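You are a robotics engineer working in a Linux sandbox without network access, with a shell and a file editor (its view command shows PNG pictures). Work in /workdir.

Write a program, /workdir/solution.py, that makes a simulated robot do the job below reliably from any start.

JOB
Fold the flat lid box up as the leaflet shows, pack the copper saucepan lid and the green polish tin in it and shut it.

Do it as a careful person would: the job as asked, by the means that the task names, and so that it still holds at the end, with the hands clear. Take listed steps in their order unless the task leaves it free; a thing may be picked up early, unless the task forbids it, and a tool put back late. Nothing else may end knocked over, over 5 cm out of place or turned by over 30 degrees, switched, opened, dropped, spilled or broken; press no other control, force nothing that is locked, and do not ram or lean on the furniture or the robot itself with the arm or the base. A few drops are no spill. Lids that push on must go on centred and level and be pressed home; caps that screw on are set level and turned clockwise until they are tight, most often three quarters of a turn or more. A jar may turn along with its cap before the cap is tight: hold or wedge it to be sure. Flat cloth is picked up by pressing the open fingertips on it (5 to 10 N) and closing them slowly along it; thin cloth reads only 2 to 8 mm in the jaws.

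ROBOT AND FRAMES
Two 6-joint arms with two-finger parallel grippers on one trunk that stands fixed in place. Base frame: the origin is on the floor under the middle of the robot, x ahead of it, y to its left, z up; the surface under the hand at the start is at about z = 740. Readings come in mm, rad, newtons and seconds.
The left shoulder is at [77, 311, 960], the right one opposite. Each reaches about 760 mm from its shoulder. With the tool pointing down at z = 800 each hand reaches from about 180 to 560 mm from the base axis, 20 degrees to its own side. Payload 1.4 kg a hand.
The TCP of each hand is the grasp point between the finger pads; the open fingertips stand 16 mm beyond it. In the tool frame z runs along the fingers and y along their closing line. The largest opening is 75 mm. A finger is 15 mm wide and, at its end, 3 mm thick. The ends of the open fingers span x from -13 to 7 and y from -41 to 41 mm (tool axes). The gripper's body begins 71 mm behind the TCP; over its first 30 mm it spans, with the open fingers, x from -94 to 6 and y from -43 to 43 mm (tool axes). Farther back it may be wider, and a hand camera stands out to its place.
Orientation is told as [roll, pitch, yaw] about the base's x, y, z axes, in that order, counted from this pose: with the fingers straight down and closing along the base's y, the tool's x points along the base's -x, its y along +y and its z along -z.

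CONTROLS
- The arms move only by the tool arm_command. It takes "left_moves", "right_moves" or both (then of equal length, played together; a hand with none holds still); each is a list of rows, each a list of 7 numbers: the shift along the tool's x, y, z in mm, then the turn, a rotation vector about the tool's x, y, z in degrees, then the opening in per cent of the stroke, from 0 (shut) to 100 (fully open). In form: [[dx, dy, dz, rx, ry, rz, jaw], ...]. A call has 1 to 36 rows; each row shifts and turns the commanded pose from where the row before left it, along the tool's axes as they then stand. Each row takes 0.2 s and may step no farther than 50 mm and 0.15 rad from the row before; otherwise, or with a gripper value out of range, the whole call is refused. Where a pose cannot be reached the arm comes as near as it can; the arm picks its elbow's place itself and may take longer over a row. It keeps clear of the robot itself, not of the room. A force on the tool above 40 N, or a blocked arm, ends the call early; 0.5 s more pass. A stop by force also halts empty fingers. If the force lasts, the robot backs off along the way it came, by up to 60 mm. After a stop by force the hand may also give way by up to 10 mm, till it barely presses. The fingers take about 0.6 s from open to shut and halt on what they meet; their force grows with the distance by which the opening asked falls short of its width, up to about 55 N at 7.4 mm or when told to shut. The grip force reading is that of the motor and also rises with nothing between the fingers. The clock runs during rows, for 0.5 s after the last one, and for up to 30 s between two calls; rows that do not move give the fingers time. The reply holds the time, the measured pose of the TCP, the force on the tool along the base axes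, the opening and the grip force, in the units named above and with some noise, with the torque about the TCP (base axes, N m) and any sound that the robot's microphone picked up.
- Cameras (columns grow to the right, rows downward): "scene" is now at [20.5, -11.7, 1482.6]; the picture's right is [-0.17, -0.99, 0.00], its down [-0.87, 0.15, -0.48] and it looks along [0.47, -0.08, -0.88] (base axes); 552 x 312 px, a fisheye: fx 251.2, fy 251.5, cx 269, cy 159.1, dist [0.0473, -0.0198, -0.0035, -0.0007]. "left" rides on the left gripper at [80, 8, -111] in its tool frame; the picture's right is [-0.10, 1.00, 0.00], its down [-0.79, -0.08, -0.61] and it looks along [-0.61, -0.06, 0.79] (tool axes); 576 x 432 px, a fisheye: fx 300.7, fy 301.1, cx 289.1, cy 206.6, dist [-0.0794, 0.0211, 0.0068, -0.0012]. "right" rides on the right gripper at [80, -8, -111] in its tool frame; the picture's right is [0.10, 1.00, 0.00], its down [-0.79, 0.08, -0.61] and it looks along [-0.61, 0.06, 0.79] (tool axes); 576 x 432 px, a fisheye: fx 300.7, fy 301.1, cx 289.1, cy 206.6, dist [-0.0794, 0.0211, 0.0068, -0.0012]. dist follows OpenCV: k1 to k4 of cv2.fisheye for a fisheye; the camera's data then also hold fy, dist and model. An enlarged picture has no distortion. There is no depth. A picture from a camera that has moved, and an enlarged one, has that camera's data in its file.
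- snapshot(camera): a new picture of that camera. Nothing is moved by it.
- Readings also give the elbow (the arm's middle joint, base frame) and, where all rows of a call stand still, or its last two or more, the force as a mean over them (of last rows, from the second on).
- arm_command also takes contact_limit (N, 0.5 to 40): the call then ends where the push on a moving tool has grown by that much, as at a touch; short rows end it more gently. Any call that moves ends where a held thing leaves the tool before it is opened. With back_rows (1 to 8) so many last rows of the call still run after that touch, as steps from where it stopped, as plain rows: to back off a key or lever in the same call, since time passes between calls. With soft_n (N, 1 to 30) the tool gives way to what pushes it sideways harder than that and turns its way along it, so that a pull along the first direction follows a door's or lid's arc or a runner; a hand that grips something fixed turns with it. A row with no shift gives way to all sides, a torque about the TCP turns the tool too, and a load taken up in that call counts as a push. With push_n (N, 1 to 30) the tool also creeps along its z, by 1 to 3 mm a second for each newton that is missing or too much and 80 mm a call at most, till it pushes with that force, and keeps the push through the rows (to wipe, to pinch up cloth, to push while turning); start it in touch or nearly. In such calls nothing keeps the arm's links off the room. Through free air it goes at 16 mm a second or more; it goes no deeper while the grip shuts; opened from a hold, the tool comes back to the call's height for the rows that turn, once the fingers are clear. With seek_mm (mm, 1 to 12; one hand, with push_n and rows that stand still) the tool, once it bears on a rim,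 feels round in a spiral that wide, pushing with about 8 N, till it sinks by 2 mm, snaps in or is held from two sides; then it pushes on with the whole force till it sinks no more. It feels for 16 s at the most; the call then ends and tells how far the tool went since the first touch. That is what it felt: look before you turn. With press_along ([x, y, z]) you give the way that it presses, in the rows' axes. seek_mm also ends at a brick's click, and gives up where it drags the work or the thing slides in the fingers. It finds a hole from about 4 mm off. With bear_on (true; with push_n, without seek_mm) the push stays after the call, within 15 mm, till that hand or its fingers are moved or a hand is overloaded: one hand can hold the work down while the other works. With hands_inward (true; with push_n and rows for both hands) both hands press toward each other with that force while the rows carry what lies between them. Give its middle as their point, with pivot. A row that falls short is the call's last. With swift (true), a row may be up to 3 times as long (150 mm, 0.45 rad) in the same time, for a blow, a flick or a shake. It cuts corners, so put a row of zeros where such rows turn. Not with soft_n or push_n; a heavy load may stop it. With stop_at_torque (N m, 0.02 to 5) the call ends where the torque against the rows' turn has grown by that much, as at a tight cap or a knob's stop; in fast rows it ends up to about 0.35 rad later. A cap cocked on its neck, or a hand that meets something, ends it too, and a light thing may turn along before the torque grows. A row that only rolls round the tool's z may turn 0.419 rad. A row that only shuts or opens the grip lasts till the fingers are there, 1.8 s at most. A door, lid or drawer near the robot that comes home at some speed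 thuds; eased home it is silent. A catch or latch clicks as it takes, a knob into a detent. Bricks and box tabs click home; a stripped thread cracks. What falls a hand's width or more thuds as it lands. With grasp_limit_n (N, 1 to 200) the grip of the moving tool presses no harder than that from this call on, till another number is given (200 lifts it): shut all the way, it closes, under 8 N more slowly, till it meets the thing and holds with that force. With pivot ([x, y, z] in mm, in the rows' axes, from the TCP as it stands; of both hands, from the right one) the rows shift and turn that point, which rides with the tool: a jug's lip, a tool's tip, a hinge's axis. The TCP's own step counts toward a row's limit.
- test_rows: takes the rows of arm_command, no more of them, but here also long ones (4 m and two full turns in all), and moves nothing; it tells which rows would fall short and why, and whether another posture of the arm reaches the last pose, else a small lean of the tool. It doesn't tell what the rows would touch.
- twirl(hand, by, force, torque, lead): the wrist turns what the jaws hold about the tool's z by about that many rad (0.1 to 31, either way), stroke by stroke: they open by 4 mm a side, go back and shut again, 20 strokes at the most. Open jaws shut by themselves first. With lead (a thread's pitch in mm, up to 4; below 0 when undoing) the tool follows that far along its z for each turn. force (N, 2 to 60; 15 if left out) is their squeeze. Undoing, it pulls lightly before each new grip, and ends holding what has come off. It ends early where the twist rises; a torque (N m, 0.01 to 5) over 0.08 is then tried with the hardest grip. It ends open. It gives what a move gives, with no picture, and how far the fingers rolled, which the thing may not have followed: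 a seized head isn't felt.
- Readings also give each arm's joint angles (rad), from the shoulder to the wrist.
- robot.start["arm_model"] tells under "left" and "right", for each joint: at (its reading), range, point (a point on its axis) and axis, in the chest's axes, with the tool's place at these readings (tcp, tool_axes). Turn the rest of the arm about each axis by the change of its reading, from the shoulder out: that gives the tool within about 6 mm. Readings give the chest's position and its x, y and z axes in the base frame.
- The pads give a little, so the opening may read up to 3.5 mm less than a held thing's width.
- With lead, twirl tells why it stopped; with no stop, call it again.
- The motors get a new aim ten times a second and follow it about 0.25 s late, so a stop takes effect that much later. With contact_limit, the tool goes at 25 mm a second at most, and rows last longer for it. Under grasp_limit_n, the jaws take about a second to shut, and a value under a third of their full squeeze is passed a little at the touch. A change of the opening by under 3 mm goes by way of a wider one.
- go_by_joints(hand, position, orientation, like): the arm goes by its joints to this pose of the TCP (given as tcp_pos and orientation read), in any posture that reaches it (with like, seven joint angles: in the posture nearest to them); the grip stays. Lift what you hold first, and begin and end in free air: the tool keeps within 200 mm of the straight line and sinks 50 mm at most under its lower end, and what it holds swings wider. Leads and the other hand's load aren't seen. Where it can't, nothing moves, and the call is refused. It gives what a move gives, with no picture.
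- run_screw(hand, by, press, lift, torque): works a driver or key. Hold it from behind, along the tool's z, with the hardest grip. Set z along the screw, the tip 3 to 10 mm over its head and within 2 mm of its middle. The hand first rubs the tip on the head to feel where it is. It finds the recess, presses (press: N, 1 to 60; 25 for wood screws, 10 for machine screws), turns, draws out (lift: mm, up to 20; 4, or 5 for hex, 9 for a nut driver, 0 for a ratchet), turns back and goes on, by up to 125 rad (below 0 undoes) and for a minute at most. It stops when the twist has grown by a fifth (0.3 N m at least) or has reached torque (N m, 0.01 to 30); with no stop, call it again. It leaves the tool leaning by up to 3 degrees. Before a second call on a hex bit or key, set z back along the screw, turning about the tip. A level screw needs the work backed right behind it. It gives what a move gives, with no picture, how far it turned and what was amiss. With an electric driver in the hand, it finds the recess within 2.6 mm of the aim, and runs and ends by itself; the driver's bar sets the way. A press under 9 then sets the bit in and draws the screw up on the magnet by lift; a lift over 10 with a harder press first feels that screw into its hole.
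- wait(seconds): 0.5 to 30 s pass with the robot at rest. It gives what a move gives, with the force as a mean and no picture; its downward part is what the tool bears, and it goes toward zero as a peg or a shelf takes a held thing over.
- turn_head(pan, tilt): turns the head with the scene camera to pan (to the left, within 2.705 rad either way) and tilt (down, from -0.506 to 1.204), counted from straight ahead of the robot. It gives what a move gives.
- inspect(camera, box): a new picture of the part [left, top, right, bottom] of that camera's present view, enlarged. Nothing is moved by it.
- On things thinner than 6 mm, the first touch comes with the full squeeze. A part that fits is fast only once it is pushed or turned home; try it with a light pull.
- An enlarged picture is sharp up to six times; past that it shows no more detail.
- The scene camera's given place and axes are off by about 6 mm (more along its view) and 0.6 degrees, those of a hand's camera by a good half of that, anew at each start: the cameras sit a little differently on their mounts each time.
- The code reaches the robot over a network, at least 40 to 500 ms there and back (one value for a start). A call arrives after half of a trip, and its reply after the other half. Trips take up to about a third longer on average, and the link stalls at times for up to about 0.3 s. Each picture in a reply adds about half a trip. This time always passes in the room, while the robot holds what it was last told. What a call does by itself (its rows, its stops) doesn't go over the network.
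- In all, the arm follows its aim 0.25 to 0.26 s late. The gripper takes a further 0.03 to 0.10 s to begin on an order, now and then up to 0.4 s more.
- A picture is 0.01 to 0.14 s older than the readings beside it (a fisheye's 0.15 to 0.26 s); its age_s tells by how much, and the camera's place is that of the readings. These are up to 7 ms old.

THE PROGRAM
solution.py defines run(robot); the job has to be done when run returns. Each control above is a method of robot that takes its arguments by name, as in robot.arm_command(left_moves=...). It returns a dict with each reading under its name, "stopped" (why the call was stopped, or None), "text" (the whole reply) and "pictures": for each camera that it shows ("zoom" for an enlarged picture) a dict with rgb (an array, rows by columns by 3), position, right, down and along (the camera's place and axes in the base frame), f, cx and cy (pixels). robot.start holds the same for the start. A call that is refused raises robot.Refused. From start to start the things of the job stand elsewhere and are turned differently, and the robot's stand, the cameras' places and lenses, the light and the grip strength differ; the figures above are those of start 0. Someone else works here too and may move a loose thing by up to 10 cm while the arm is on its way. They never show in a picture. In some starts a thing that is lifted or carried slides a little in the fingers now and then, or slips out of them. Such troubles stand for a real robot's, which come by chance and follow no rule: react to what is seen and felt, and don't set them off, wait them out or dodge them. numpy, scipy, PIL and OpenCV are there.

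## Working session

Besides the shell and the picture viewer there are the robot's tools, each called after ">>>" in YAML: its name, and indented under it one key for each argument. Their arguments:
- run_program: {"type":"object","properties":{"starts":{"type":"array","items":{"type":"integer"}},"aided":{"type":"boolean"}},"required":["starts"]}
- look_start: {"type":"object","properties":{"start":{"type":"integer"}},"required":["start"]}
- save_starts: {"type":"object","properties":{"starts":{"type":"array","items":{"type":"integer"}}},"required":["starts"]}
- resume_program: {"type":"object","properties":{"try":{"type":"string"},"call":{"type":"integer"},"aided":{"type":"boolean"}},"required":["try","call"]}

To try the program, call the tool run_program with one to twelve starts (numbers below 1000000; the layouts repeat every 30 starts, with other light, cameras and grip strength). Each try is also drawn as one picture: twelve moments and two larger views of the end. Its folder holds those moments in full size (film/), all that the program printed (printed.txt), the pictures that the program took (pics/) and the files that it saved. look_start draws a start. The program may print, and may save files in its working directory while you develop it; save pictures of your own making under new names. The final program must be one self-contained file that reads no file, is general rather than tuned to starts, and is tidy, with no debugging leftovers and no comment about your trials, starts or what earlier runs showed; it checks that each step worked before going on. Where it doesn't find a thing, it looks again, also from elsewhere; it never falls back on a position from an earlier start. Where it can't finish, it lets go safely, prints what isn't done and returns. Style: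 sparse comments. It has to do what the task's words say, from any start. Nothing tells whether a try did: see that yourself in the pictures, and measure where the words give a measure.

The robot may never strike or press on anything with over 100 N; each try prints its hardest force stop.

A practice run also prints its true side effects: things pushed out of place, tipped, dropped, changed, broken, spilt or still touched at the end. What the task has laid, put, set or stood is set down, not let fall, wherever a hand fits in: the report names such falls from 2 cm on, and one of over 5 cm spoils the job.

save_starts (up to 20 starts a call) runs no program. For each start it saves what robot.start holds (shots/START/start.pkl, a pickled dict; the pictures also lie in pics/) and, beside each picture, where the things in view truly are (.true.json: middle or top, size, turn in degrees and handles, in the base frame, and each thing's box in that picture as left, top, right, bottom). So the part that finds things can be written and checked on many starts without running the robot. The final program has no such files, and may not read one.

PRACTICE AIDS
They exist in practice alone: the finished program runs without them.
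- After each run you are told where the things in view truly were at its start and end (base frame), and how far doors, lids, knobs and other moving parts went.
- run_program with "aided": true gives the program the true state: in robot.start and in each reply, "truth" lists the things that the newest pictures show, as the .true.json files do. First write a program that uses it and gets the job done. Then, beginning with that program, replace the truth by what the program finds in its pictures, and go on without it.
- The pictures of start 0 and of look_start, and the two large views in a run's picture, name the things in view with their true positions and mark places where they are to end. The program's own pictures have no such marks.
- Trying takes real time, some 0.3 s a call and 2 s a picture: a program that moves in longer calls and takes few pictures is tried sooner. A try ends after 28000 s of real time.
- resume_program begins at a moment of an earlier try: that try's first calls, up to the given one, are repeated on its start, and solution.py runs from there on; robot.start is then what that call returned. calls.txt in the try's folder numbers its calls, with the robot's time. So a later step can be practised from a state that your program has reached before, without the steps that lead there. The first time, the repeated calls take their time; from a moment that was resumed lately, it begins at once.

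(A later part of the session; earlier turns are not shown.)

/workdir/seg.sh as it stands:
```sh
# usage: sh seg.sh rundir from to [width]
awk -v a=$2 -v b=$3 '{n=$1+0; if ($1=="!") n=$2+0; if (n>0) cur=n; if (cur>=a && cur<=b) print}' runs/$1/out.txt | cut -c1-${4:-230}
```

>>> run_program:
  starts: [14,26,45,69,93,52,51,36,57,73,65,46]
  aided: true

```text
start 14: the program ran to its end; ended at 917 s after 463 calls; force stops 0; side effects: none; picture: runs/070_start14/film.png
truly, at the start (base frame, mm): flat lid box middle [363.0, 100.0, 741.0], turned 7.0 degrees; copper saucepan lid middle [516.0, 495.0, 755.0], turned -5.0 degrees; flat lid box inside top [363.0, 101.0, 743.0], turned 7.0 degrees; green polish tin middle [385.0, -284.0, 749.0], turned 93.0 degrees; flat lid box left front ear middle [250.0, -29.0, 741.0], turned to -0.0 degrees (shut 90.0, open 0.0); flat lid box front wall middle [378.0, -14.0, 741.0], turned to -0.0 degrees (shut 90.0, open 0.0); flat lid box wall top middle [382.0, -44.0, 741.0], turned to -0.0 degrees (shut 90.0, open 0.0); flat lid box inner wall middle [386.0, -74.0, 741.0], turned to -0.0 degrees (shut 90.0, open 0.0); flat lid box left side middle [235.0, 83.0, 741.0], turned to 0.0 degrees (shut 90.0, open 0.0); flat lid box lid flap middle [320.0, 424.0, 741.0], turned to 0.0 degrees (shut 90.0, open 0.0); flat lid box left back ear middle [220.0, 194.0, 741.0], turned to 0.0 degrees (shut 90.0, open 0.0); flat lid box right front ear middle [505.0, 5.0, 741.0], turned to -0.0 degrees (shut 90.0, open 0.0); flat lid box left lid wing middle [216.0, 309.0, 741.0], turned to 0.0 degrees (shut 90.0, open 0.0); flat lid box back wall middle [348.0, 213.0, 741.0], turned to -0.0 degrees (shut 90.0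, open 0.0); flat lid box right side middle [491.0, 116.0, 741.0], turned to 0.0 degrees (shut 90.0, open 0.0); flat lid box lid middle [334.0, 321.0, 741.0], turned to 0.0 degrees (shut 90.0, open 0.0)
truly, at the end (base frame, mm): flat lid box middle [368.0, 15.0, 741.0], turned 8.0 degrees; copper saucepan lid middle [396.0, 22.0, 758.0], turned -100.0 degrees
truly, parts that move: flat lid box left front ear turns from 90 (shut) to 0 (open) degrees: -0 at the start, -3.6 to 131.5 on the way, 89.6 at the end; flat lid box front wall turns from 90 (shut) to 0 (open) degrees: -0 at the start, -0 to 91.3 on the way, 89.5 at the end; flat lid box wall top turns from 90 (shut) to 0 (open) degrees: -0 at the start, -0 to 98.3 on the way, 83.3 at the end; flat lid box inner wall turns from 90 (shut) to 0 (open) degrees: -0 at the start, -0 to 110.6 on the way, 95.9 at the end; flat lid box left side turns from 90 (shut) to 0 (open) degrees: 0 at the start, 0 to 136.4 on the way, 90 at the end; flat lid box lid flap turns from 90 (shut) to 0 (open) degrees: 0 at the start, -21.1 to 137.8 on the way, 88.1 at the end; flat lid box left back ear turns from 90 (shut) to 0 (open) degrees: 0 at the start, -3.5 to 167.8 on the way, 89.8 at the end; flat lid box right front ear turns from 90 (shut) to 0 (open) degrees: -0 at the start, -8.3 to 133.5 on the way, 89.6 at the end

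start 26: the program ran to its end; ended at 928 s after 484 calls; force stops 0; side effects: none; picture: runs/070_start26/film.png
truly, at the start (base frame, mm): flat lid box middle [456.0, -29.0, 741.0], turned -6.0 degrees; copper saucepan lid middle [444.0, 472.0, 755.0], turned -147.0 degrees; flat lid box inside top [456.0, -28.0, 743.0], turned -6.0 degrees; green polish tin middle [592.0, -218.0, 749.0], turned 67.0 degrees; flat lid box left lid wing middle [363.0, 209.0, 741.0], turned to 0.0 degrees (shut 90.0, open 0.0); flat lid box left back ear middle [340.0, 97.0, 741.0], turned to 0.0 degrees (shut 90.0, open 0.0); flat lid box lid middle [480.0, 193.0, 741.0], turned to 0.0 degrees (shut 90.0, open 0.0); flat lid box left side middle [328.0, -15.0, 741.0], turned to 0.0 degrees (shut 90.0, open 0.0); flat lid box back wall middle [468.0, 84.0, 741.0], turned to -0.0 degrees (shut 90.0, open 0.0); flat lid box lid flap middle [492.0, 296.0, 741.0], turned to 0.0 degrees (shut 90.0, open 0.0); flat lid box inner wall middle [437.0, -204.0, 741.0], turned to -0.0 degrees (shut 90.0, open 0.0); flat lid box wall top middle [440.0, -174.0, 741.0], turned to -0.0 degrees (shut 90.0, open 0.0); flat lid box left front ear middle [315.0, -127.0, 741.0], turned to -0.0 degrees (shut 90.0, open 0.0); flat lid box right lid wing middle [598.0, 183.0, 741.0], turned to 0.0 degrees (shut 90.0, open 0.0); flat lid box right back ear middle [596.0, 68.0, 741.0], turned to 0.0 degrees (shut 90.0, open 0.0); flat lid box front wall middle [444.0, -143.0, 741.0], turned to -0.0 degrees (shut 90.0, open 0.0)
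truly, at the end (base frame, mm): flat lid box middle [369.0, -40.0, 741.0], turned 0.0 degrees; copper saucepan lid middle [399.0, -38.0, 758.0], turned 129.0 degrees; flat lid box inside top [369.0, -38.0, 743.0], turned 0.0 degrees; flat lid box left front ear middle [296.0, -122.0, 769.0], turned to 89.6 degrees (shut 90.0, open 0.0); flat lid box wall top middle [368.0, -123.0, 797.0], turned to 85.1 degrees (shut 90.0, open 0.0)
truly, parts that move: flat lid box left lid wing turns from 90 (shut) to 0 (open) degrees: 0 at the start, -0.5 to 155.3 on the way, 88.6 at the end; flat lid box left back ear turns from 90 (shut) to 0 (open) degrees: 0 at the start, -0.1 to 168 on the way, 89.7 at the end; flat lid box lid turns from 90 (shut) to 0 (open) degrees: 0 at the start, -1.1 to 91.9 on the way, 91.6 at the end; flat lid box left side turns from 90 (shut) to 0 (open) degrees: 0 at the start, 0 to 132.9 on the way, 89.5 at the end; flat lid box back wall turns from 90 (shut) to 0 (open) degrees: -0 at the start, -2.4 to 90.4 on the way, 87.7 at the end; flat lid box lid flap turns from 90 (shut) to 0 (open) degrees: 0 at the start, -18.8 to 139 on the way, 88.1 at the end; flat lid box inner wall turns from 90 (shut) to 0 (open) degrees: -0 at the start, -0 to 109.1 on the way, 94.1 at the end; flat lid box wall top turns from 90 (shut) to 0 (open) degrees: -0 at the start, -0 to 96.4 on the way, 85.1 at the end

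start 45: the program ran to its end; ended at 1049 s after 519 calls; force stops 0; side effects: none; picture: runs/070_start45/film.png
truly, at the start (base frame, mm): flat lid box middle [471.0, -157.0, 741.0], turned -17.0 degrees; copper saucepan lid middle [429.0, 416.0, 755.0], turned -58.0 degrees; flat lid box inside top [472.0, -155.0, 743.0], turned -17.0 degrees; green polish tin middle [554.0, -455.0, 749.0], turned 112.0 degrees; flat lid box inner wall middle [419.0, -325.0, 741.0], turned to -0.0 degrees (shut 90.0, open 0.0); flat lid box left front ear middle [315.0, -226.0, 741.0], turned to -0.0 degrees (shut 90.0, open 0.0); flat lid box wall top middle [428.0, -296.0, 741.0], turned to -0.0 degrees (shut 90.0, open 0.0); flat lid box front wall middle [437.0, -266.0, 741.0], turned to -0.0 degrees (shut 90.0, open 0.0); flat lid box left lid wing middle [425.0, 95.0, 741.0], turned to 0.0 degrees (shut 90.0, open 0.0); flat lid box lid flap middle [568.0, 156.0, 741.0], turned to 0.0 degrees (shut 90.0, open 0.0)
truly, at the end (base frame, mm): flat lid box middle [394.0, -13.0, 741.0], turned -3.0 degrees; copper saucepan lid middle [423.0, -13.0, 758.0], turned -140.0 degrees; flat lid box inside top [394.0, -11.0, 743.0], turned -3.0 degrees
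truly, parts that move: flat lid box inner wall turns from 90 (shut) to 0 (open) degrees: -0 at the start, -0 to 106.7 on the way, 93.3 at the end; flat lid box left front ear turns from 90 (shut) to 0 (open) degrees: -0 at the start, -4.3 to 133.3 on the way, 89.6 at the end; flat lid box wall top turns from 90 (shut) to 0 (open) degrees: -0 at the start, -0 to 97.4 on the way, 86 at the end; flat lid box front wall turns from 90 (shut) to 0 (open) degrees: -0 at the start, -0 to 90.6 on the way, 89.5 at the end; flat lid box left lid wing turns from 90 (shut) to 0 (open) degrees: 0 at the start, -0.1 to 155.1 on the way, 88.5 at the end; flat lid box lid flap turns from 90 (shut) to 0 (open) degrees: 0 at the start, -19.1 to 138.1 on the way, 88.1 at the end; flat lid box right front ear turns from 90 (shut) to 0 (open) degrees: -0 at the start, -1.8 to 132.9 on the way, 89.6 at the end; flat lid box left back ear turns from 90 (shut) to 0 (open) degrees: 0 at the start, -4.3 to 167.7 on the way, 91.6 at the end

start 69: the program ran to its end; ended at 955 s after 519 calls; force stops 0; side effects: none; picture: runs/070_start69/film.png
truly, at the start (base frame, mm): flat lid box middle [509.0, 12.0, 741.0], turned 28.0 degrees; copper saucepan lid middle [724.0, 340.0, 755.0], turned -136.0 degrees; flat lid box inside top [508.0, 13.0, 743.0], turned 28.0 degrees; green polish tin middle [601.0, -287.0, 749.0], turned 64.0 degrees; flat lid box lid flap middle [358.0, 302.0, 741.0], turned to 0.0 degrees (shut 90.0, open 0.0); flat lid box right lid wing middle [509.0, 267.0, 741.0], turned to 0.0 degrees (shut 90.0, open 0.0); flat lid box lid middle [406.0, 210.0, 741.0], turned to -0.0 degrees (shut 90.0, open 0.0); flat lid box left front ear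 middle [447.0, -148.0, 741.0], turned to -0.0 degrees (shut 90.0, open 0.0); flat lid box left lid wing middle [299.0, 158.0, 741.0], turned to 0.0 degrees (shut 90.0, open 0.0)
truly, at the end (base frame, mm): flat lid box middle [385.0, -16.0, 741.0], turned -8.0 degrees; copper saucepan lid middle [410.0, -14.0, 758.0], turned 144.0 degrees; flat lid box inside top [385.0, -14.0, 743.0], turned -8.0 degrees
truly, parts that move: flat lid box lid flap turns from 90 (shut) to 0 (open) degrees: 0 at the start, -20.3 to 137.5 on the way, 88.5 at the end; flat lid box right lid wing turns from 90 (shut) to 0 (open) degrees: 0 at the start, 0 to 154.3 on the way, 88.1 at the end; flat lid box lid turns from 90 (shut) to 0 (open) degrees: -0 at the start, -1.1 to 91.7 on the way, 91.7 at the end; flat lid box left front ear turns from 90 (shut) to 0 (open) degrees: -0 at the start, -0 to 131.7 on the way, 89.6 at the end; flat lid box left lid wing turns from 90 (shut) to 0 (open) degrees: 0 at the start, -0.3 to 154.8 on the way, 88.1 at the end; flat lid box back wall turns from 90 (shut) to 0 (open) degrees: -0 at the start, -2.5 to 89.7 on the way, 89.7 at the end; flat lid box left back ear turns from 90 (shut) to 0 (open) degrees: 0 at the start, -0.1 to 166.7 on the way, 91.2 at the end; flat lid box right back ear turns from 90 (shut) to 0 (open) degrees: 0 at the start, -3.4 to 168.4 on the way, 90.5 at the end

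start 93: the program ran to its end; ended at 1325 s after 602 calls; force stops 3, the hardest at 40 N; side effects: none; picture: runs/070_start93/film.png
truly, at the start (base frame, mm): flat lid box middle [491.0, 97.0, 741.0], turned -1.0 degrees; copper saucepan lid middle [556.0, 532.0, 755.0], turned -41.0 degrees; flat lid box inside top [491.0, 99.0, 743.0], turned -1.0 degrees; green polish tin middle [394.0, -323.0, 749.0], turned 76.0 degrees; flat lid box left front ear middle [359.0, -13.0, 741.0], turned to -0.0 degrees (shut 90.0, open 0.0); flat lid box inner wall middle [487.0, -79.0, 741.0], turned to -0.0 degrees (shut 90.0, open 0.0); flat lid box wall top middle [488.0, -48.0, 741.0], turned to -0.0 degrees (shut 90.0, open 0.0); flat lid box front wall middle [488.0, -17.0, 741.0], turned to -0.0 degrees (shut 90.0, open 0.0); flat lid box left side middle [361.0, 99.0, 741.0], turned to 0.0 degrees (shut 90.0, open 0.0); flat lid box lid flap middle [497.0, 425.0, 741.0], turned to 0.0 degrees (shut 90.0, open 0.0); flat lid box left lid wing middle [376.0, 326.0, 741.0], turned to 0.0 degrees (shut 90.0, open 0.0); flat lid box right front ear middle [617.0, -18.0, 741.0], turned to -0.0 degrees (shut 90.0, open 0.0); flat lid box left back ear middle [364.0, 212.0, 741.0], turned to 0.0 degrees (shut 90.0, open 0.0); flat lid box lid middle [495.0, 320.0, 741.0], turned to 0.0 degrees (shut 90.0, open 0.0); flat lid box right side middle [620.0, 94.0, 741.0], turned to 0.0 degrees (shut 90.0, open 0.0); flat lid box back wall middle [493.0, 211.0, 741.0], turned to -0.0 degrees (shut 90.0, open 0.0)
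truly, at the end (base frame, mm): flat lid box middle [395.0, 13.0, 741.0], turned 0.0 degrees; copper saucepan lid middle [423.0, 14.0, 758.0], turned -127.0 degrees; flat lid box inside top [395.0, 14.0, 743.0], turned 0.0 degrees
truly, parts that move: flat lid box left front ear turns from 90 (shut) to 0 (open) degrees: -0 at the start, -17 to 131.9 on the way, 89.6 at the end; flat lid box inner wall turns from 90 (shut) to 0 (open) degrees: -0 at the start, -0 to 107.5 on the way, 94.3 at the end; flat lid box wall top turns from 90 (shut) to 0 (open) degrees: -0 at the start, -0 to 98.3 on the way, 85 at the end; flat lid box front wall turns from 90 (shut) to 0 (open) degrees: -0 at the start, -0 to 90.6 on the way, 89.5 at the end; flat lid box left side turns from 90 (shut) to 0 (open) degrees: 0 at the start, 0 to 142.5 on the way, 89.5 at the end; flat lid box lid flap turns from 90 (shut) to 0 (open) degrees: 0 at the start, -21.3 to 137.9 on the way, 88.6 at the end; flat lid box left lid wing turns from 90 (shut) to 0 (open) degrees: 0 at the start, -0.1 to 154 on the way, 89.5 at the end; flat lid box right front ear turns from 90 (shut) to 0 (open) degrees: -0 at the start, -3.7 to 134.7 on the way, 89.6 at the end

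start 52: the program ran to its end; ended at 1109 s after 489 calls; force stops 0; side effects: none; picture: runs/070_start52/film.png
truly, at the start (base frame, mm): flat lid box middle [360.0, 1.0, 741.0], turned 5.0 degrees; copper saucepan lid middle [578.0, 376.0, 755.0], turned 148.0 degrees; flat lid box inside top [360.0, 2.0, 743.0], turned 5.0 degrees; green polish tin middle [387.0, -323.0, 749.0], turned -176.0 degrees; flat lid box inner wall middle [375.0, -174.0, 741.0], turned to -0.0 degrees (shut 90.0, open 0.0); flat lid box wall top middle [372.0, -144.0, 741.0], turned to -0.0 degrees (shut 90.0, open 0.0); flat lid box front wall middle [370.0, -113.0, 741.0], turned to -0.0 degrees (shut 90.0, open 0.0); flat lid box left front ear middle [241.0, -122.0, 741.0], turned to -0.0 degrees (shut 90.0, open 0.0); flat lid box lid middle [342.0, 223.0, 741.0], turned to 0.0 degrees (shut 90.0, open 0.0); flat lid box back wall middle [351.0, 115.0, 741.0], turned to -0.0 degrees (shut 90.0, open 0.0); flat lid box right front ear middle [498.0, -101.0, 741.0], turned to -0.0 degrees (shut 90.0, open 0.0); flat lid box left lid wing middle [224.0, 217.0, 741.0], turned to 0.0 degrees (shut 90.0, open 0.0); flat lid box left back ear middle [222.0, 102.0, 741.0], turned to 0.0 degrees (shut 90.0, open 0.0); flat lid box left side middle [231.0, -10.0, 741.0], turned to -0.0 degrees (shut 90.0, open 0.0); flat lid box lid flap middle [333.0, 327.0, 741.0], turned to 0.0 degrees (shut 90.0, open 0.0); flat lid box right lid wing middle [460.0, 236.0, 741.0], turned to 0.0 degrees (shut 90.0, open 0.0)
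truly, at the end (base frame, mm): flat lid box middle [398.0, -1.0, 741.0], turned 4.0 degrees; copper saucepan lid middle [429.0, 0.0, 758.0], turned 67.0 degrees; flat lid box inside top [398.0, 1.0, 743.0], turned 4.0 degrees
truly, parts that move: flat lid box inner wall turns from 90 (shut) to 0 (open) degrees: -0 at the start, -0 to 108.7 on the way, 93.2 at the end; flat lid box wall top turns from 90 (shut) to 0 (open) degrees: -0 at the start, -0 to 97.6 on the way, 86.1 at the end; flat lid box front wall turns from 90 (shut) to 0 (open) degrees: -0 at the start, -0 to 90.5 on the way, 89.5 at the end; flat lid box left front ear turns from 90 (shut) to 0 (open) degrees: -0 at the start, -7.8 to 129 on the way, 89.6 at the end; flat lid box lid turns from 90 (shut) to 0 (open) degrees: 0 at the start, -1.1 to 91.5 on the way, 91.5 at the end; flat lid box back wall turns from 90 (shut) to 0 (open) degrees: -0 at the start, -2.5 to 90.4 on the way, 87.6 at the end; flat lid box right front ear turns from 90 (shut) to 0 (open) degrees: -0 at the start, -3.2 to 132.6 on the way, 89.6 at the end; flat lid box left lid wing turns from 90 (shut) to 0 (open) degrees: 0 at the start, -0.4 to 154.6 on the way, 89.4 at the end

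start 51: the program ran to its end; ended at 884 s after 429 calls; force stops 1, the hardest at 40 N; side effects: none; picture: runs/070_start51/film.png
truly, at the start (base frame, mm): flat lid box middle [379.0, -1.0, 741.0], turned -12.0 degrees; copper saucepan lid middle [353.0, 476.0, 755.0], turned -112.0 degrees; flat lid box inside top [380.0, 1.0, 743.0], turned -12.0 degrees; green polish tin middle [512.0, -229.0, 749.0], turned -179.0 degrees; flat lid box left front ear middle [230.0, -85.0, 741.0], turned to -0.0 degrees (shut 90.0, open 0.0); flat lid box front wall middle [357.0, -113.0, 741.0], turned to -0.0 degrees (shut 90.0, open 0.0); flat lid box left side middle [253.0, 25.0, 741.0], turned to 0.0 degrees (shut 90.0, open 0.0); flat lid box wall top middle [350.0, -143.0, 741.0], turned to -0.0 degrees (shut 90.0, open 0.0); flat lid box inner wall middle [344.0, -173.0, 741.0], turned to -0.0 degrees (shut 90.0, open 0.0); flat lid box left back ear middle [276.0, 135.0, 741.0], turned to 0.0 degrees (shut 90.0, open 0.0); flat lid box right front ear middle [483.0, -137.0, 741.0], turned to -0.0 degrees (shut 90.0, open 0.0); flat lid box back wall middle [402.0, 111.0, 741.0], turned to -0.0 degrees (shut 90.0, open 0.0); flat lid box right side middle [506.0, -27.0, 741.0], turned to 0.0 degrees (shut 90.0, open 0.0); flat lid box left lid wing middle [309.0, 245.0, 741.0], turned to 0.0 degrees (shut 90.0, open 0.0); flat lid box lid flap middle [445.0, 320.0, 741.0], turned to 0.0 degrees (shut 90.0, open 0.0); flat lid box right back ear middle [529.0, 83.0, 741.0], turned to 0.0 degrees (shut 90.0, open 0.0)
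truly, at the end (base frame, mm): flat lid box middle [392.0, -13.0, 741.0], turned -4.0 degrees; copper saucepan lid middle [422.0, -16.0, 758.0], turned 152.0 degrees; flat lid box inside top [392.0, -12.0, 743.0], turned -4.0 degrees
truly, parts that move: flat lid box left front ear turns from 90 (shut) to 0 (open) degrees: -0 at the start, -0 to 130.6 on the way, 89.6 at the end; flat lid box front wall turns from 90 (shut) to 0 (open) degrees: -0 at the start, -0 to 90.6 on the way, 89.5 at the end; flat lid box left side turns from 90 (shut) to 0 (open) degrees: 0 at the start, 0 to 132.8 on the way, 89.5 at the end; flat lid box wall top turns from 90 (shut) to 0 (open) degrees: -0 at the start, -0 to 96.4 on the way, 82 at the end; flat lid box inner wall turns from 90 (shut) to 0 (open) degrees: -0 at the start, -0 to 110 on the way, 97.2 at the end; flat lid box left back ear turns from 90 (shut) to 0 (open) degrees: 0 at the start, 0 to 169.3 on the way, 90.6 at the end; flat lid box right front ear turns from 90 (shut) to 0 (open) degrees: -0 at the start, -6 to 134.6 on the way, 89.6 at the end; flat lid box back wall turns from 90 (shut) to 0 (open) degrees: -0 at the start, -2.4 to 90.6 on the way, 87.8 at the end

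start 36: the program ran to its end; ended at 1238 s after 607 calls; force stops 1, the hardest at 40 N; side effects: none; picture: runs/070_start36/film.png
truly, at the start (base frame, mm): flat lid box middle [364.0, -112.0, 741.0], turned 8.0 degrees; copper saucepan lid middle [351.0, 385.0, 755.0], turned -89.0 degrees; flat lid box inside top [364.0, -110.0, 743.0], turned 8.0 degrees; green polish tin middle [282.0, -383.0, 749.0], turned -31.0 degrees; flat lid box inner wall middle [389.0, -285.0, 741.0], turned to -0.0 degrees (shut 90.0, open 0.0); flat lid box wall top middle [385.0, -255.0, 741.0], turned to -0.0 degrees (shut 90.0, open 0.0); flat lid box front wall middle [380.0, -225.0, 741.0], turned to -0.0 degrees (shut 90.0, open 0.0); flat lid box left front ear middle [252.0, -241.0, 741.0], turned to -0.0 degrees (shut 90.0, open 0.0); flat lid box right front ear middle [508.0, -205.0, 741.0], turned to -0.0 degrees (shut 90.0, open 0.0); flat lid box left side middle [236.0, -130.0, 741.0], turned to 0.0 degrees (shut 90.0, open 0.0); flat lid box right side middle [492.0, -93.0, 741.0], turned to 0.0 degrees (shut 90.0, open 0.0); flat lid box lid flap middle [318.0, 213.0, 741.0], turned to 0.0 degrees (shut 90.0, open 0.0); flat lid box back wall middle [348.0, 2.0, 741.0], turned to -0.0 degrees (shut 90.0, open 0.0); flat lid box left back ear middle [221.0, -18.0, 741.0], turned to 0.0 degrees (shut 90.0, open 0.0); flat lid box right back ear middle [476.0, 18.0, 741.0], turned to 0.0 degrees (shut 90.0, open 0.0); flat lid box lid middle [333.0, 109.0, 741.0], turned to 0.0 degrees (shut 90.0, open 0.0)
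truly, at the end (base frame, mm): flat lid box middle [378.0, -18.0, 741.0], turned 0.0 degrees; copper saucepan lid middle [407.0, -17.0, 758.0], turned -166.0 degrees; flat lid box inside top [378.0, -17.0, 743.0], turned 0.0 degrees
truly, parts that move: flat lid box inner wall turns from 90 (shut) to 0 (open) degrees: -0 at the start, -0 to 106.2 on the way, 93.8 at the end; flat lid box wall top turns from 90 (shut) to 0 (open) degrees: -0 at the start, -0 to 97.6 on the way, 85.4 at the end; flat lid box front wall turns from 90 (shut) to 0 (open) degrees: -0 at the start, -0.1 to 90.5 on the way, 89.5 at the end; flat lid box left front ear turns from 90 (shut) to 0 (open) degrees: -0 at the start, -2.2 to 132.9 on the way, 89.6 at the end; flat lid box right front ear turns from 90 (shut) to 0 (open) degrees: -0 at the start, -1.5 to 133.1 on the way, 89.6 at the end; flat lid box left side turns from 90 (shut) to 0 (open) degrees: 0 at the start, 0 to 135.5 on the way, 89.6 at the end; flat lid box right side turns from 90 (shut) to 0 (open) degrees: 0 at the start, 0 to 135.1 on the way, 89.6 at the end; flat lid box lid flap turns from 90 (shut) to 0 (open) degrees: 0 at the start, -20.9 to 137.9 on the way, 88.2 at the end

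start 57: the program ran to its end; ended at 963 s after 450 calls; force stops 0; side effects: none; picture: runs/070_start57/film.png
truly, at the start (base frame, mm): flat lid box middle [475.0, -92.0, 741.0], turned 33.0 degrees; copper saucepan lid middle [475.0, 375.0, 755.0], turned -99.0 degrees; flat lid box inside top [474.0, -90.0, 743.0], turned 33.0 degrees; green polish tin middle [580.0, -361.0, 749.0], turned -69.0 degrees; flat lid box lid middle [354.0, 96.0, 741.0], turned to -0.0 degrees (shut 90.0, open 0.0); flat lid box lid flap middle [297.0, 184.0, 741.0], turned to 0.0 degrees (shut 90.0, open 0.0); flat lid box left lid wing middle [252.0, 35.0, 741.0], turned to 0.0 degrees (shut 90.0, open 0.0); flat lid box right lid wing middle [452.0, 163.0, 741.0], turned to 0.0 degrees (shut 90.0, open 0.0); flat lid box back wall middle [413.0, 4.0, 741.0], turned to -0.0 degrees (shut 90.0, open 0.0); flat lid box left back ear middle [305.0, -67.0, 741.0], turned to 0.0 degrees (shut 90.0, open 0.0); flat lid box right back ear middle [522.0, 73.0, 741.0], turned to 0.0 degrees (shut 90.0, open 0.0); flat lid box left side middle [366.0, -162.0, 741.0], turned to 0.0 degrees (shut 90.0, open 0.0); flat lid box right side middle [583.0, -22.0, 741.0], turned to 0.0 degrees (shut 90.0, open 0.0); flat lid box left front ear middle [427.0, -256.0, 741.0], turned to -0.0 degrees (shut 90.0, open 0.0); flat lid box front wall middle [537.0, -188.0, 741.0], turned to -0.0 degrees (shut 90.0, open 0.0)
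truly, at the end (base frame, mm): flat lid box middle [365.0, -29.0, 741.0], turned -4.0 degrees; copper saucepan lid middle [395.0, -32.0, 758.0], turned -175.0 degrees; flat lid box inside top [365.0, -28.0, 743.0], turned -4.0 degrees
truly, parts that move: flat lid box lid turns from 90 (shut) to 0 (open) degrees: -0 at the start, -1 to 94.5 on the way, 92.1 at the end; flat lid box lid flap turns from 90 (shut) to 0 (open) degrees: 0 at the start, -21.8 to 138.1 on the way, 87.7 at the end; flat lid box left lid wing turns from 90 (shut) to 0 (open) degrees: 0 at the start, 0 to 154.1 on the way, 88.1 at the end; flat lid box right lid wing turns from 90 (shut) to 0 (open) degrees: 0 at the start, 0 to 155.9 on the way, 89.2 at the end; flat lid box back wall turns from 90 (shut) to 0 (open) degrees: -0 at the start, -2.4 to 88.9 on the way, 87.8 at the end; flat lid box left back ear turns from 90 (shut) to 0 (open) degrees: 0 at the start, -3.9 to 168.2 on the way, 90.5 at the end; flat lid box right back ear turns from 90 (shut) to 0 (open) degrees: 0 at the start, -1.5 to 168.5 on the way, 90.1 at the end; flat lid box left side turns from 90 (shut) to 0 (open) degrees: 0 at the start, 0 to 136.5 on the way, 89.4 at the end

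start 73: the program ran to its end; ended at 1171 s after 536 calls; force stops 0; side effects: none; picture: runs/070_start73/film.png
truly, at the start (base frame, mm): flat lid box middle [326.0, -14.0, 741.0], turned 14.0 degrees; copper saucepan lid middle [329.0, 412.0, 755.0], turned 5.0 degrees; flat lid box inside top [325.0, -12.0, 743.0], turned 14.0 degrees; green polish tin middle [259.0, -358.0, 749.0], turned 58.0 degrees; flat lid box front wall middle [353.0, -125.0, 741.0], turned to -0.0 degrees (shut 90.0, open 0.0); flat lid box wall top middle [361.0, -154.0, 741.0], turned to -0.0 degrees (shut 90.0, open 0.0); flat lid box inner wall middle [368.0, -184.0, 741.0], turned to -0.0 degrees (shut 90.0, open 0.0); flat lid box left front ear middle [228.0, -154.0, 741.0], turned to -0.0 degrees (shut 90.0, open 0.0); flat lid box left side middle [200.0, -45.0, 741.0], turned to 0.0 degrees (shut 90.0, open 0.0); flat lid box lid middle [272.0, 203.0, 741.0], turned to -0.0 degrees (shut 90.0, open 0.0); flat lid box back wall middle [298.0, 97.0, 741.0], turned to -0.0 degrees (shut 90.0, open 0.0); flat lid box right front ear middle [478.0, -92.0, 741.0], turned to -0.0 degrees (shut 90.0, open 0.0); flat lid box right lid wing middle [386.0, 235.0, 741.0], turned to 0.0 degrees (shut 90.0, open 0.0); flat lid box left lid wing middle [156.0, 178.0, 741.0], turned to 0.0 degrees (shut 90.0, open 0.0); flat lid box right back ear middle [424.0, 127.0, 741.0], turned to 0.0 degrees (shut 90.0, open 0.0); flat lid box right side middle [451.0, 17.0, 741.0], turned to 0.0 degrees (shut 90.0, open 0.0)
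truly, at the end (base frame, mm): flat lid box middle [360.0, -34.0, 741.0], turned 3.0 degrees; copper saucepan lid middle [390.0, -32.0, 758.0], turned -83.0 degrees; flat lid box inside top [360.0, -33.0, 743.0], turned 3.0 degrees; green polish tin middle [300.0, -47.0, 752.0], turned 79.0 degrees; flat lid box left front ear middle [292.0, -121.0, 769.0], turned to 89.6 degrees (shut 90.0, open 0.0)
truly, parts that move: flat lid box front wall turns from 90 (shut) to 0 (open) degrees: -0 at the start, -0 to 90.8 on the way, 89.5 at the end; flat lid box wall top turns from 90 (shut) to 0 (open) degrees: -0 at the start, -0 to 97.1 on the way, 83 at the end; flat lid box inner wall turns from 90 (shut) to 0 (open) degrees: -0 at the start, -0 to 109.7 on the way, 96.2 at the end; flat lid box left front ear turns from 90 (shut) to 0 (open) degrees: -0 at the start, -4.3 to 131.2 on the way, 89.6 at the end; flat lid box left side turns from 90 (shut) to 0 (open) degrees: 0 at the start, 0 to 136.8 on the way, 89.4 at the end; flat lid box lid turns from 90 (shut) to 0 (open) degrees: -0 at the start, -1 to 91.3 on the way, 91.2 at the end; flat lid box back wall turns from 90 (shut) to 0 (open) degrees: -0 at the start, -2.3 to 90.4 on the way, 87.6 at the end; flat lid box right front ear turns from 90 (shut) to 0 (open) degrees: -0 at the start, -4.3 to 131.7 on the way, 89.6 at the end

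start 65: the program ran to its end; ended at 1025 s after 497 calls; force stops 0; side effects: none; picture: runs/070_start65/film.png
truly, at the start (base frame, mm): flat lid box middle [399.0, 105.0, 741.0], turned 27.0 degrees; copper saucepan lid middle [507.0, 529.0, 755.0], turned 114.0 degrees; flat lid box inside top [398.0, 107.0, 743.0], turned 27.0 degrees; green polish tin middle [354.0, -139.0, 749.0], turned 67.0 degrees; flat lid box lid middle [299.0, 305.0, 741.0], turned to -0.0 degrees (shut 90.0, open 0.0); flat lid box left front ear middle [334.0, -53.0, 741.0], turned to -0.0 degrees (shut 90.0, open 0.0); flat lid box back wall middle [348.0, 208.0, 741.0], turned to -0.0 degrees (shut 90.0, open 0.0); flat lid box left side middle [284.0, 48.0, 741.0], turned to 0.0 degrees (shut 90.0, open 0.0); flat lid box left lid wing middle [192.0, 255.0, 741.0], turned to 0.0 degrees (shut 90.0, open 0.0); flat lid box left back ear middle [233.0, 148.0, 741.0], turned to 0.0 degrees (shut 90.0, open 0.0); flat lid box lid flap middle [252.0, 398.0, 741.0], turned to 0.0 degrees (shut 90.0, open 0.0); flat lid box right lid wing middle [403.0, 361.0, 741.0], turned to 0.0 degrees (shut 90.0, open 0.0); flat lid box right back ear middle [464.0, 264.0, 741.0], turned to 0.0 degrees (shut 90.0, open 0.0); flat lid box front wall middle [450.0, 3.0, 741.0], turned to -0.0 degrees (shut 90.0, open 0.0); flat lid box wall top middle [464.0, -24.0, 741.0], turned to -0.0 degrees (shut 90.0, open 0.0); flat lid box inner wall middle [478.0, -51.0, 741.0], turned to -0.0 degrees (shut 90.0, open 0.0)
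truly, at the end (base frame, mm): flat lid box middle [360.0, -27.0, 741.0], turned 4.0 degrees; copper saucepan lid middle [386.0, -23.0, 758.0], turned 13.0 degrees
truly, parts that move: flat lid box lid turns from 90 (shut) to 0 (open) degrees: -0 at the start, -1 to 91.9 on the way, 91.9 at the end; flat lid box left front ear turns from 90 (shut) to 0 (open) degrees: -0 at the start, -0 to 129.4 on the way, 89.6 at the end; flat lid box back wall turns from 90 (shut) to 0 (open) degrees: -0 at the start, -2.3 to 90.4 on the way, 87.8 at the end; flat lid box left side turns from 90 (shut) to 0 (open) degrees: 0 at the start, 0 to 127.9 on the way, 89.5 at the end; flat lid box left lid wing turns from 90 (shut) to 0 (open) degrees: 0 at the start, -0.5 to 155.7 on the way, 88.7 at the end; flat lid box left back ear turns from 90 (shut) to 0 (open) degrees: 0 at the start, 0 to 168.4 on the way, 90.6 at the end; flat lid box lid flap turns from 90 (shut) to 0 (open) degrees: 0 at the start, -19.8 to 136.6 on the way, 87.8 at the end; flat lid box right lid wing turns from 90 (shut) to 0 (open) degrees: 0 at the start, 0 to 153.3 on the way, 88.1 at the end

start 46: the program ran to its end; ended at 912 s after 450 calls; force stops 0; side effects: none; picture: runs/070_start46/film.png
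truly, at the start (base frame, mm): flat lid box middle [449.0, -150.0, 741.0], turned 28.0 degrees; copper saucepan lid middle [377.0, 382.0, 755.0], turned 116.0 degrees; flat lid box inside top [448.0, -148.0, 743.0], turned 28.0 degrees; green polish tin middle [553.0, -483.0, 749.0], turned 15.0 degrees; flat lid box left side middle [334.0, -210.0, 741.0], turned to 0.0 degrees (shut 90.0, open 0.0); flat lid box left front ear middle [387.0, -309.0, 741.0], turned to -0.0 degrees (shut 90.0, open 0.0); flat lid box front wall middle [502.0, -251.0, 741.0], turned to -0.0 degrees (shut 90.0, open 0.0); flat lid box left back ear middle [282.0, -110.0, 741.0], turned to 0.0 degrees (shut 90.0, open 0.0); flat lid box wall top middle [516.0, -278.0, 741.0], turned to -0.0 degrees (shut 90.0, open 0.0); flat lid box inner wall middle [530.0, -305.0, 741.0], turned to -0.0 degrees (shut 90.0, open 0.0); flat lid box back wall middle [396.0, -49.0, 741.0], turned to -0.0 degrees (shut 90.0, open 0.0); flat lid box right side middle [563.0, -90.0, 741.0], turned to 0.0 degrees (shut 90.0, open 0.0); flat lid box right front ear middle [615.0, -190.0, 741.0], turned to -0.0 degrees (shut 90.0, open 0.0); flat lid box left lid wing middle [238.0, -4.0, 741.0], turned to 0.0 degrees (shut 90.0, open 0.0); flat lid box lid middle [345.0, 48.0, 741.0], turned to 0.0 degrees (shut 90.0, open 0.0); flat lid box right back ear middle [511.0, 10.0, 741.0], turned to 0.0 degrees (shut 90.0, open 0.0)
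truly, at the end (base frame, mm): flat lid box middle [382.0, -19.0, 741.0], turned 4.0 degrees; copper saucepan lid middle [410.0, -15.0, 758.0], turned 46.0 degrees; flat lid box inside top [382.0, -17.0, 743.0], turned 4.0 degrees; green polish tin middle [322.0, -35.0, 752.0], turned 38.0 degrees
truly, parts that move: flat lid box left side turns from 90 (shut) to 0 (open) degrees: 0 at the start, 0 to 136.5 on the way, 90.2 at the end; flat lid box left front ear turns from 90 (shut) to 0 (open) degrees: -0 at the start, -3.9 to 131.7 on the way, 89.6 at the end; flat lid box front wall turns from 90 (shut) to 0 (open) degrees: -0 at the start, -0 to 90.5 on the way, 89.5 at the end; flat lid box left back ear turns from 90 (shut) to 0 (open) degrees: 0 at the start, -3.9 to 168 on the way, 89.8 at the end; flat lid box wall top turns from 90 (shut) to 0 (open) degrees: -0 at the start, -0 to 98.2 on the way, 83.6 at the end; flat lid box inner wall turns from 90 (shut) to 0 (open) degrees: -0 at the start, -0 to 110.7 on the way, 95.6 at the end; flat lid box back wall turns from 90 (shut) to 0 (open) degrees: -0 at the start, -2.4 to 90.4 on the way, 87.6 at the end; flat lid box right side turns from 90 (shut) to 0 (open) degrees: 0 at the start, 0 to 136.6 on the way, 89.4 at the end
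```

```bash
cd /workdir; cp -r src old/src13; cat > odd.sh <<'E'
# usage: sh odd.sh runprefix -> only retries, misses, outcome
for d in runs/$1*; do echo "${d#runs/}: $(grep -E 'MARK|MISSED|Error|Unfinished|DONE|catch up' $d/out.txt | grep -vE 'MARK (end|.*[a-z_]0|sides_up1|front_wall_up1) ' | sed -E "s/== MARK ([^ ]*) call ([0-9]*).*/\1@\2/; s/MISSED (.*) stopped in row ([0-9]*) \((.).*limit at ([0-9]*).*/STOP(\1,row\2,\3,\4N)/; s/DONE.*/DONE/; s/front wall up and rolled over/FW/; s/catch up (.).*/catch\1/" | cut -c1-80 | tr '\n' ' ') $(grep 'packed?' $d/out.txt | tail -2 | awk '{printf "%s,%s ", $(NF-1), $NF}')"; done
E
sh odd.sh 070; grep -B2 -E "^   ! .*limit at" runs/070*/out.txt | cut -c10-185
```

```text
070_start14: DONE  30,3 -56,-13 
070_start26: DONE  32,1 -55,-14 
070_start36: STOP(FW,row1,r,40N) DONE  30,1 -54,-12 
070_start45: MISSED sides up the box has moved catchl DONE  31,2 -54,-11 
070_start46: DONE  30,1 -57,-11 
070_start51: STOP(FW,row2,r,40N) catchr DONE  31,-1 -54,-11 
070_start52: DONE  32,-1 -56,-11 
070_start57: MISSED polish tin packed the right hand holds 0.0 mm DONE  31,-1 -55,-12 
070_start65: DONE  28,2 -56,-12 
070_start69: MISSED polish tin packed the right hand holds 0.0 mm DONE  27,6 -55,-13 
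070_start73: MISSED sides up the left hand holds 0.0 mm DONE  32,-1 -57,-11 
070_start93: STOP(sides up,row3,r,40N) MISSED back wall and lid up row 1 steps farther than a row can; nothing moved MISSED lid shut row 13 steps farther than a row can; nothing moved catchr DONE  31,1 -50,-7 
start36/out.txt-   ! 417 heard: click, click | heard: click, click
start36/out.txt-417 seat_tabs r at [ 9.2 -89.1 11 ] o21.8 g36 err [-7 1 16] F [4 -4 24] gap29 | 412,-93,0 y1 S+=89 WT=81 IW=99
start36/out.txt:   ! 418 stopped in row 1 (right hand): the force on the tool passed its limit at 40 N (the readings are from after the stop); the commanded pose is now the mea

start51/out.txt-   ! 249 heard: click, click | heard: click, click
start51/out.txt-249 seat_tabs r at [11.3 -86.9 12.3] o21.8 g36 err [-5 0 18] F [5 -1 22] gap30 | 425,-5,0 S+=89 WT=82 IW=99
start51/out.txt:   ! 250 stopped in row 2 (right hand): the force on the tool passed its limit at 40 N (the readings are from after the stop); the commanded pose is now the mea

start93/out.txt-90 prise r at [-120.9 -43.8 10.7] o45.4 g0 err [1 7 13] F [-0 3 18]  |
start93/out.txt-91 prise r at [-121.1 -44 10.5] o45.4 g0 err [1 7 13] F [0 3 19]  |
start93/out.txt:   ! 92 stopped in row 3 (right hand): the force on the tool passed its limit at 40 N (the readings are from after the stop); the commanded pose is now the meas
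start93/out.txt-MISSED sides up stopped in row 3 (right hand): the force on the tool passed its limit at 40 N (the readings are from after the stop); the commanded pose is now 
start93/out.txt-93 back_off r at [-131.9 -40.9 18.9] o74.6 g0 err [0 -0 0] F [5 7 2]  | 509,102,0 y-4
start93/out.txt:   ! 94 stopped in row 5 (right hand): the force on the tool passed its limit at 40 N (the readings are from after the stop); the commanded pose is now the meas
start93/out.txt:   ! 95 stopped in row 2 (right hand): the force on the tool passed its limit at 40 N (the readings are from after the stop); the commanded pose is now the meas
```

```bash
cd /workdir && grep -E "^(left|right) [0-9]|^\{" runs/070_start93/out.txt; grep -m3 "^plan" runs/070_start93/out.txt; sh seg.sh 070_start93 84 100 140; grep -B3 -A2 "steps farther" runs/070_start93/out.txt | cut -c1-190
```

```text
left 6 [ 0.  -0.2  0.2  0.1 -0.3 -2.5] [2.  1.2 0.6] [-0.   1.   4.2  0.2  0.  -0.1]
right 6 [0.2 0.4 0.2 3.9 0.5 0.1] [19.7 -1.6  2.9] [-0.3  4.3  3.4 -0.2  0.3 -0.1]
{'s': -1, 'hand': 'right', 'flat': np.True_, 'roll': 12, 'lean': 4, 'yaw': 90}
{'s': -1, 'hand': 'left', 'flat': np.True_, 'roll': 12, 'lean': 4, 'yaw': 90}
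{'s': -1, 'hand': 'right', 'flat': np.False_, 'roll': 12, 'lean': 4, 'yaw': 90}
{'s': 1, 'hand': 'right', 'flat': np.True_, 'roll': 12, 'lean': 4, 'yaw': 90}
plan [492.5  95.7  -1.3] -> [492.5  95.7  -1.3] -143 None
plan [492.5  95.7  -1.3] -> [492.5  95.7  -1.3] -98 None
plan [492.5  95.7  -1.3] -> [492.5  95.7  -1.3] 8 None
84 prise r at [-119.7 -47 7.2] o69.4 g8 err [2 -1 12] F [-5 -1 18]  | S-=16
85 prise r at [-104.5 -31.9 25 ] o66.2 g10 err [8 13 25] F [-4 1 35]  | S-=28
86 prise r at [-122.2 -44.2 12.4] o49.6 g0 err [1 8 9] F [-2 2 16]  | 501,99,1 y-3 S-=11
87 prise r at [-121.6 -43.6 12 ] o48.6 g0 err [1 7 10] F [-3 -1 14]  | 500,98,1
88 prise r at [-120.9 -43.7 11.1] o45.4 g0 err [1 7 12] F [2 4 17]  |
89 prise r at [-120.9 -43.8 10.8] o45.4 g0 err [1 7 12] F [-2 1 17]  |
90 prise r at [-120.9 -43.8 10.7] o45.4 g0 err [1 7 13] F [-0 3 18]  |
91 prise r at [-121.1 -44 10.5] o45.4 g0 err [1 7 13] F [0 3 19]  |
   ! 92 stopped in row 3 (right hand): the force on the tool passed its limit at 40 N (the readings are from after the stop); the commanded 
MISSED sides up stopped in row 3 (right hand): the force on the tool passed its limit at 40 N (the readings are from after the stop); the co
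93 back_off r at [-131.9 -40.9 18.9] o74.6 g0 err [0 -0 0] F [5 7 2]  | 509,102,0 y-4
   ! 94 stopped in row 5 (right hand): the force on the tool passed its limit at 40 N (the readings are from after the stop); the commanded 
   ! 95 stopped in row 2 (right hand): the force on the tool passed its limit at 40 N (the readings are from after the stop); the commanded 
  seen [509.7 100.1  -3.7] d[-0.9 -0.7  0.4] S-=12/11 [0]
== MARK sides_up0 call 97 time 167.6 | 509,102,0 y-4 t0 
>> sides up 1
plan [509.7 100.1  -3.7] -> [509.7 100.1  -3.7] -156 None
plan [509.7 100.1  -3.7] -> [509.7 100.1  -3.7] -120 None
plan [509.7 100.1  -3.7] -> [509.7 100.1  -3.7] -8 None
plan [509.7 100.1  -3.7] -> [509.7 100.1  -3.7] 18 None
{'s': -1, 'hand': 'left', 'flat': np.True_, 'roll': 12, 'lean': 4, 'yaw': 90}
plan [509.7 100.1  -3.7] -> [509.7 100.1  -3.7] 18 None
100 prise l at [-128.8 44.9 81.6] o74.9 g0 err [-2 1 1] F [-5 2 -1]  |
  seen [510.  100.9  -3.7] d[-0.7  0.1  0.4] [0]
== MARK back_ears_square0 call 409 time 847.3 | 403,-12,1 y-21 t0 
>> back wall and lid up 0
plan [404.8 -13.5 -20.9] -> [400. -48. -12.] 11 []
MISSED back wall and lid up row 1 steps farther than a row can; nothing moved
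  seen [404.9 -13.4 -20.8] d[ 0.3 -0.2  0.3] [0]
== MARK back_wall_and0 call 413 time 852.9 | 403,-12,1 y-21 t0 
--
593 press_lid_home l at [-0.4 138.7 31.5] o74.6 g0 err [-0 -1 3] F [1 -0 1] r at [ 7.2 -72.8 70.5] o74.9 g0 err [7 6 6] F [-2 -2 1]  | 395,13,0 LID=86 FL=93
594 press_lid_home r at [ 7.5 -75.9 60.8] o74.9 g1 err [6 5 6] F [-5 -3 3]  | S-=90 LID=92 FL=89
595 press_lid_home l at [-2.5 153.7 109.4] o74.6 g0 err [-3 -0 1] F [-0 -1 -2] r at [ 5.2 -77.1 143.1] o74.9 g0 err [5 2 3] F [0 0 -2]  | BW=88 LID=91
MISSED lid shut row 13 steps farther than a row can; nothing moved
596 back_off l at [-3.3 153.5 111.1] o74.6 g0 err [-1 -0 2] F [6 -1 -0] r at [10.8 -75.8 148.5] o74.9 g0 err [6 1 5] F [-6 -5 -2]  |
597 back_off l at [-4.6 161.6 155.4] o74.6 g0 err [-1 0 -0] F [-1 0 -1] r at [25.6 -62.1 197 ] o74.9 g0 err [16 8 4] F [0 -1 -1]  |
```

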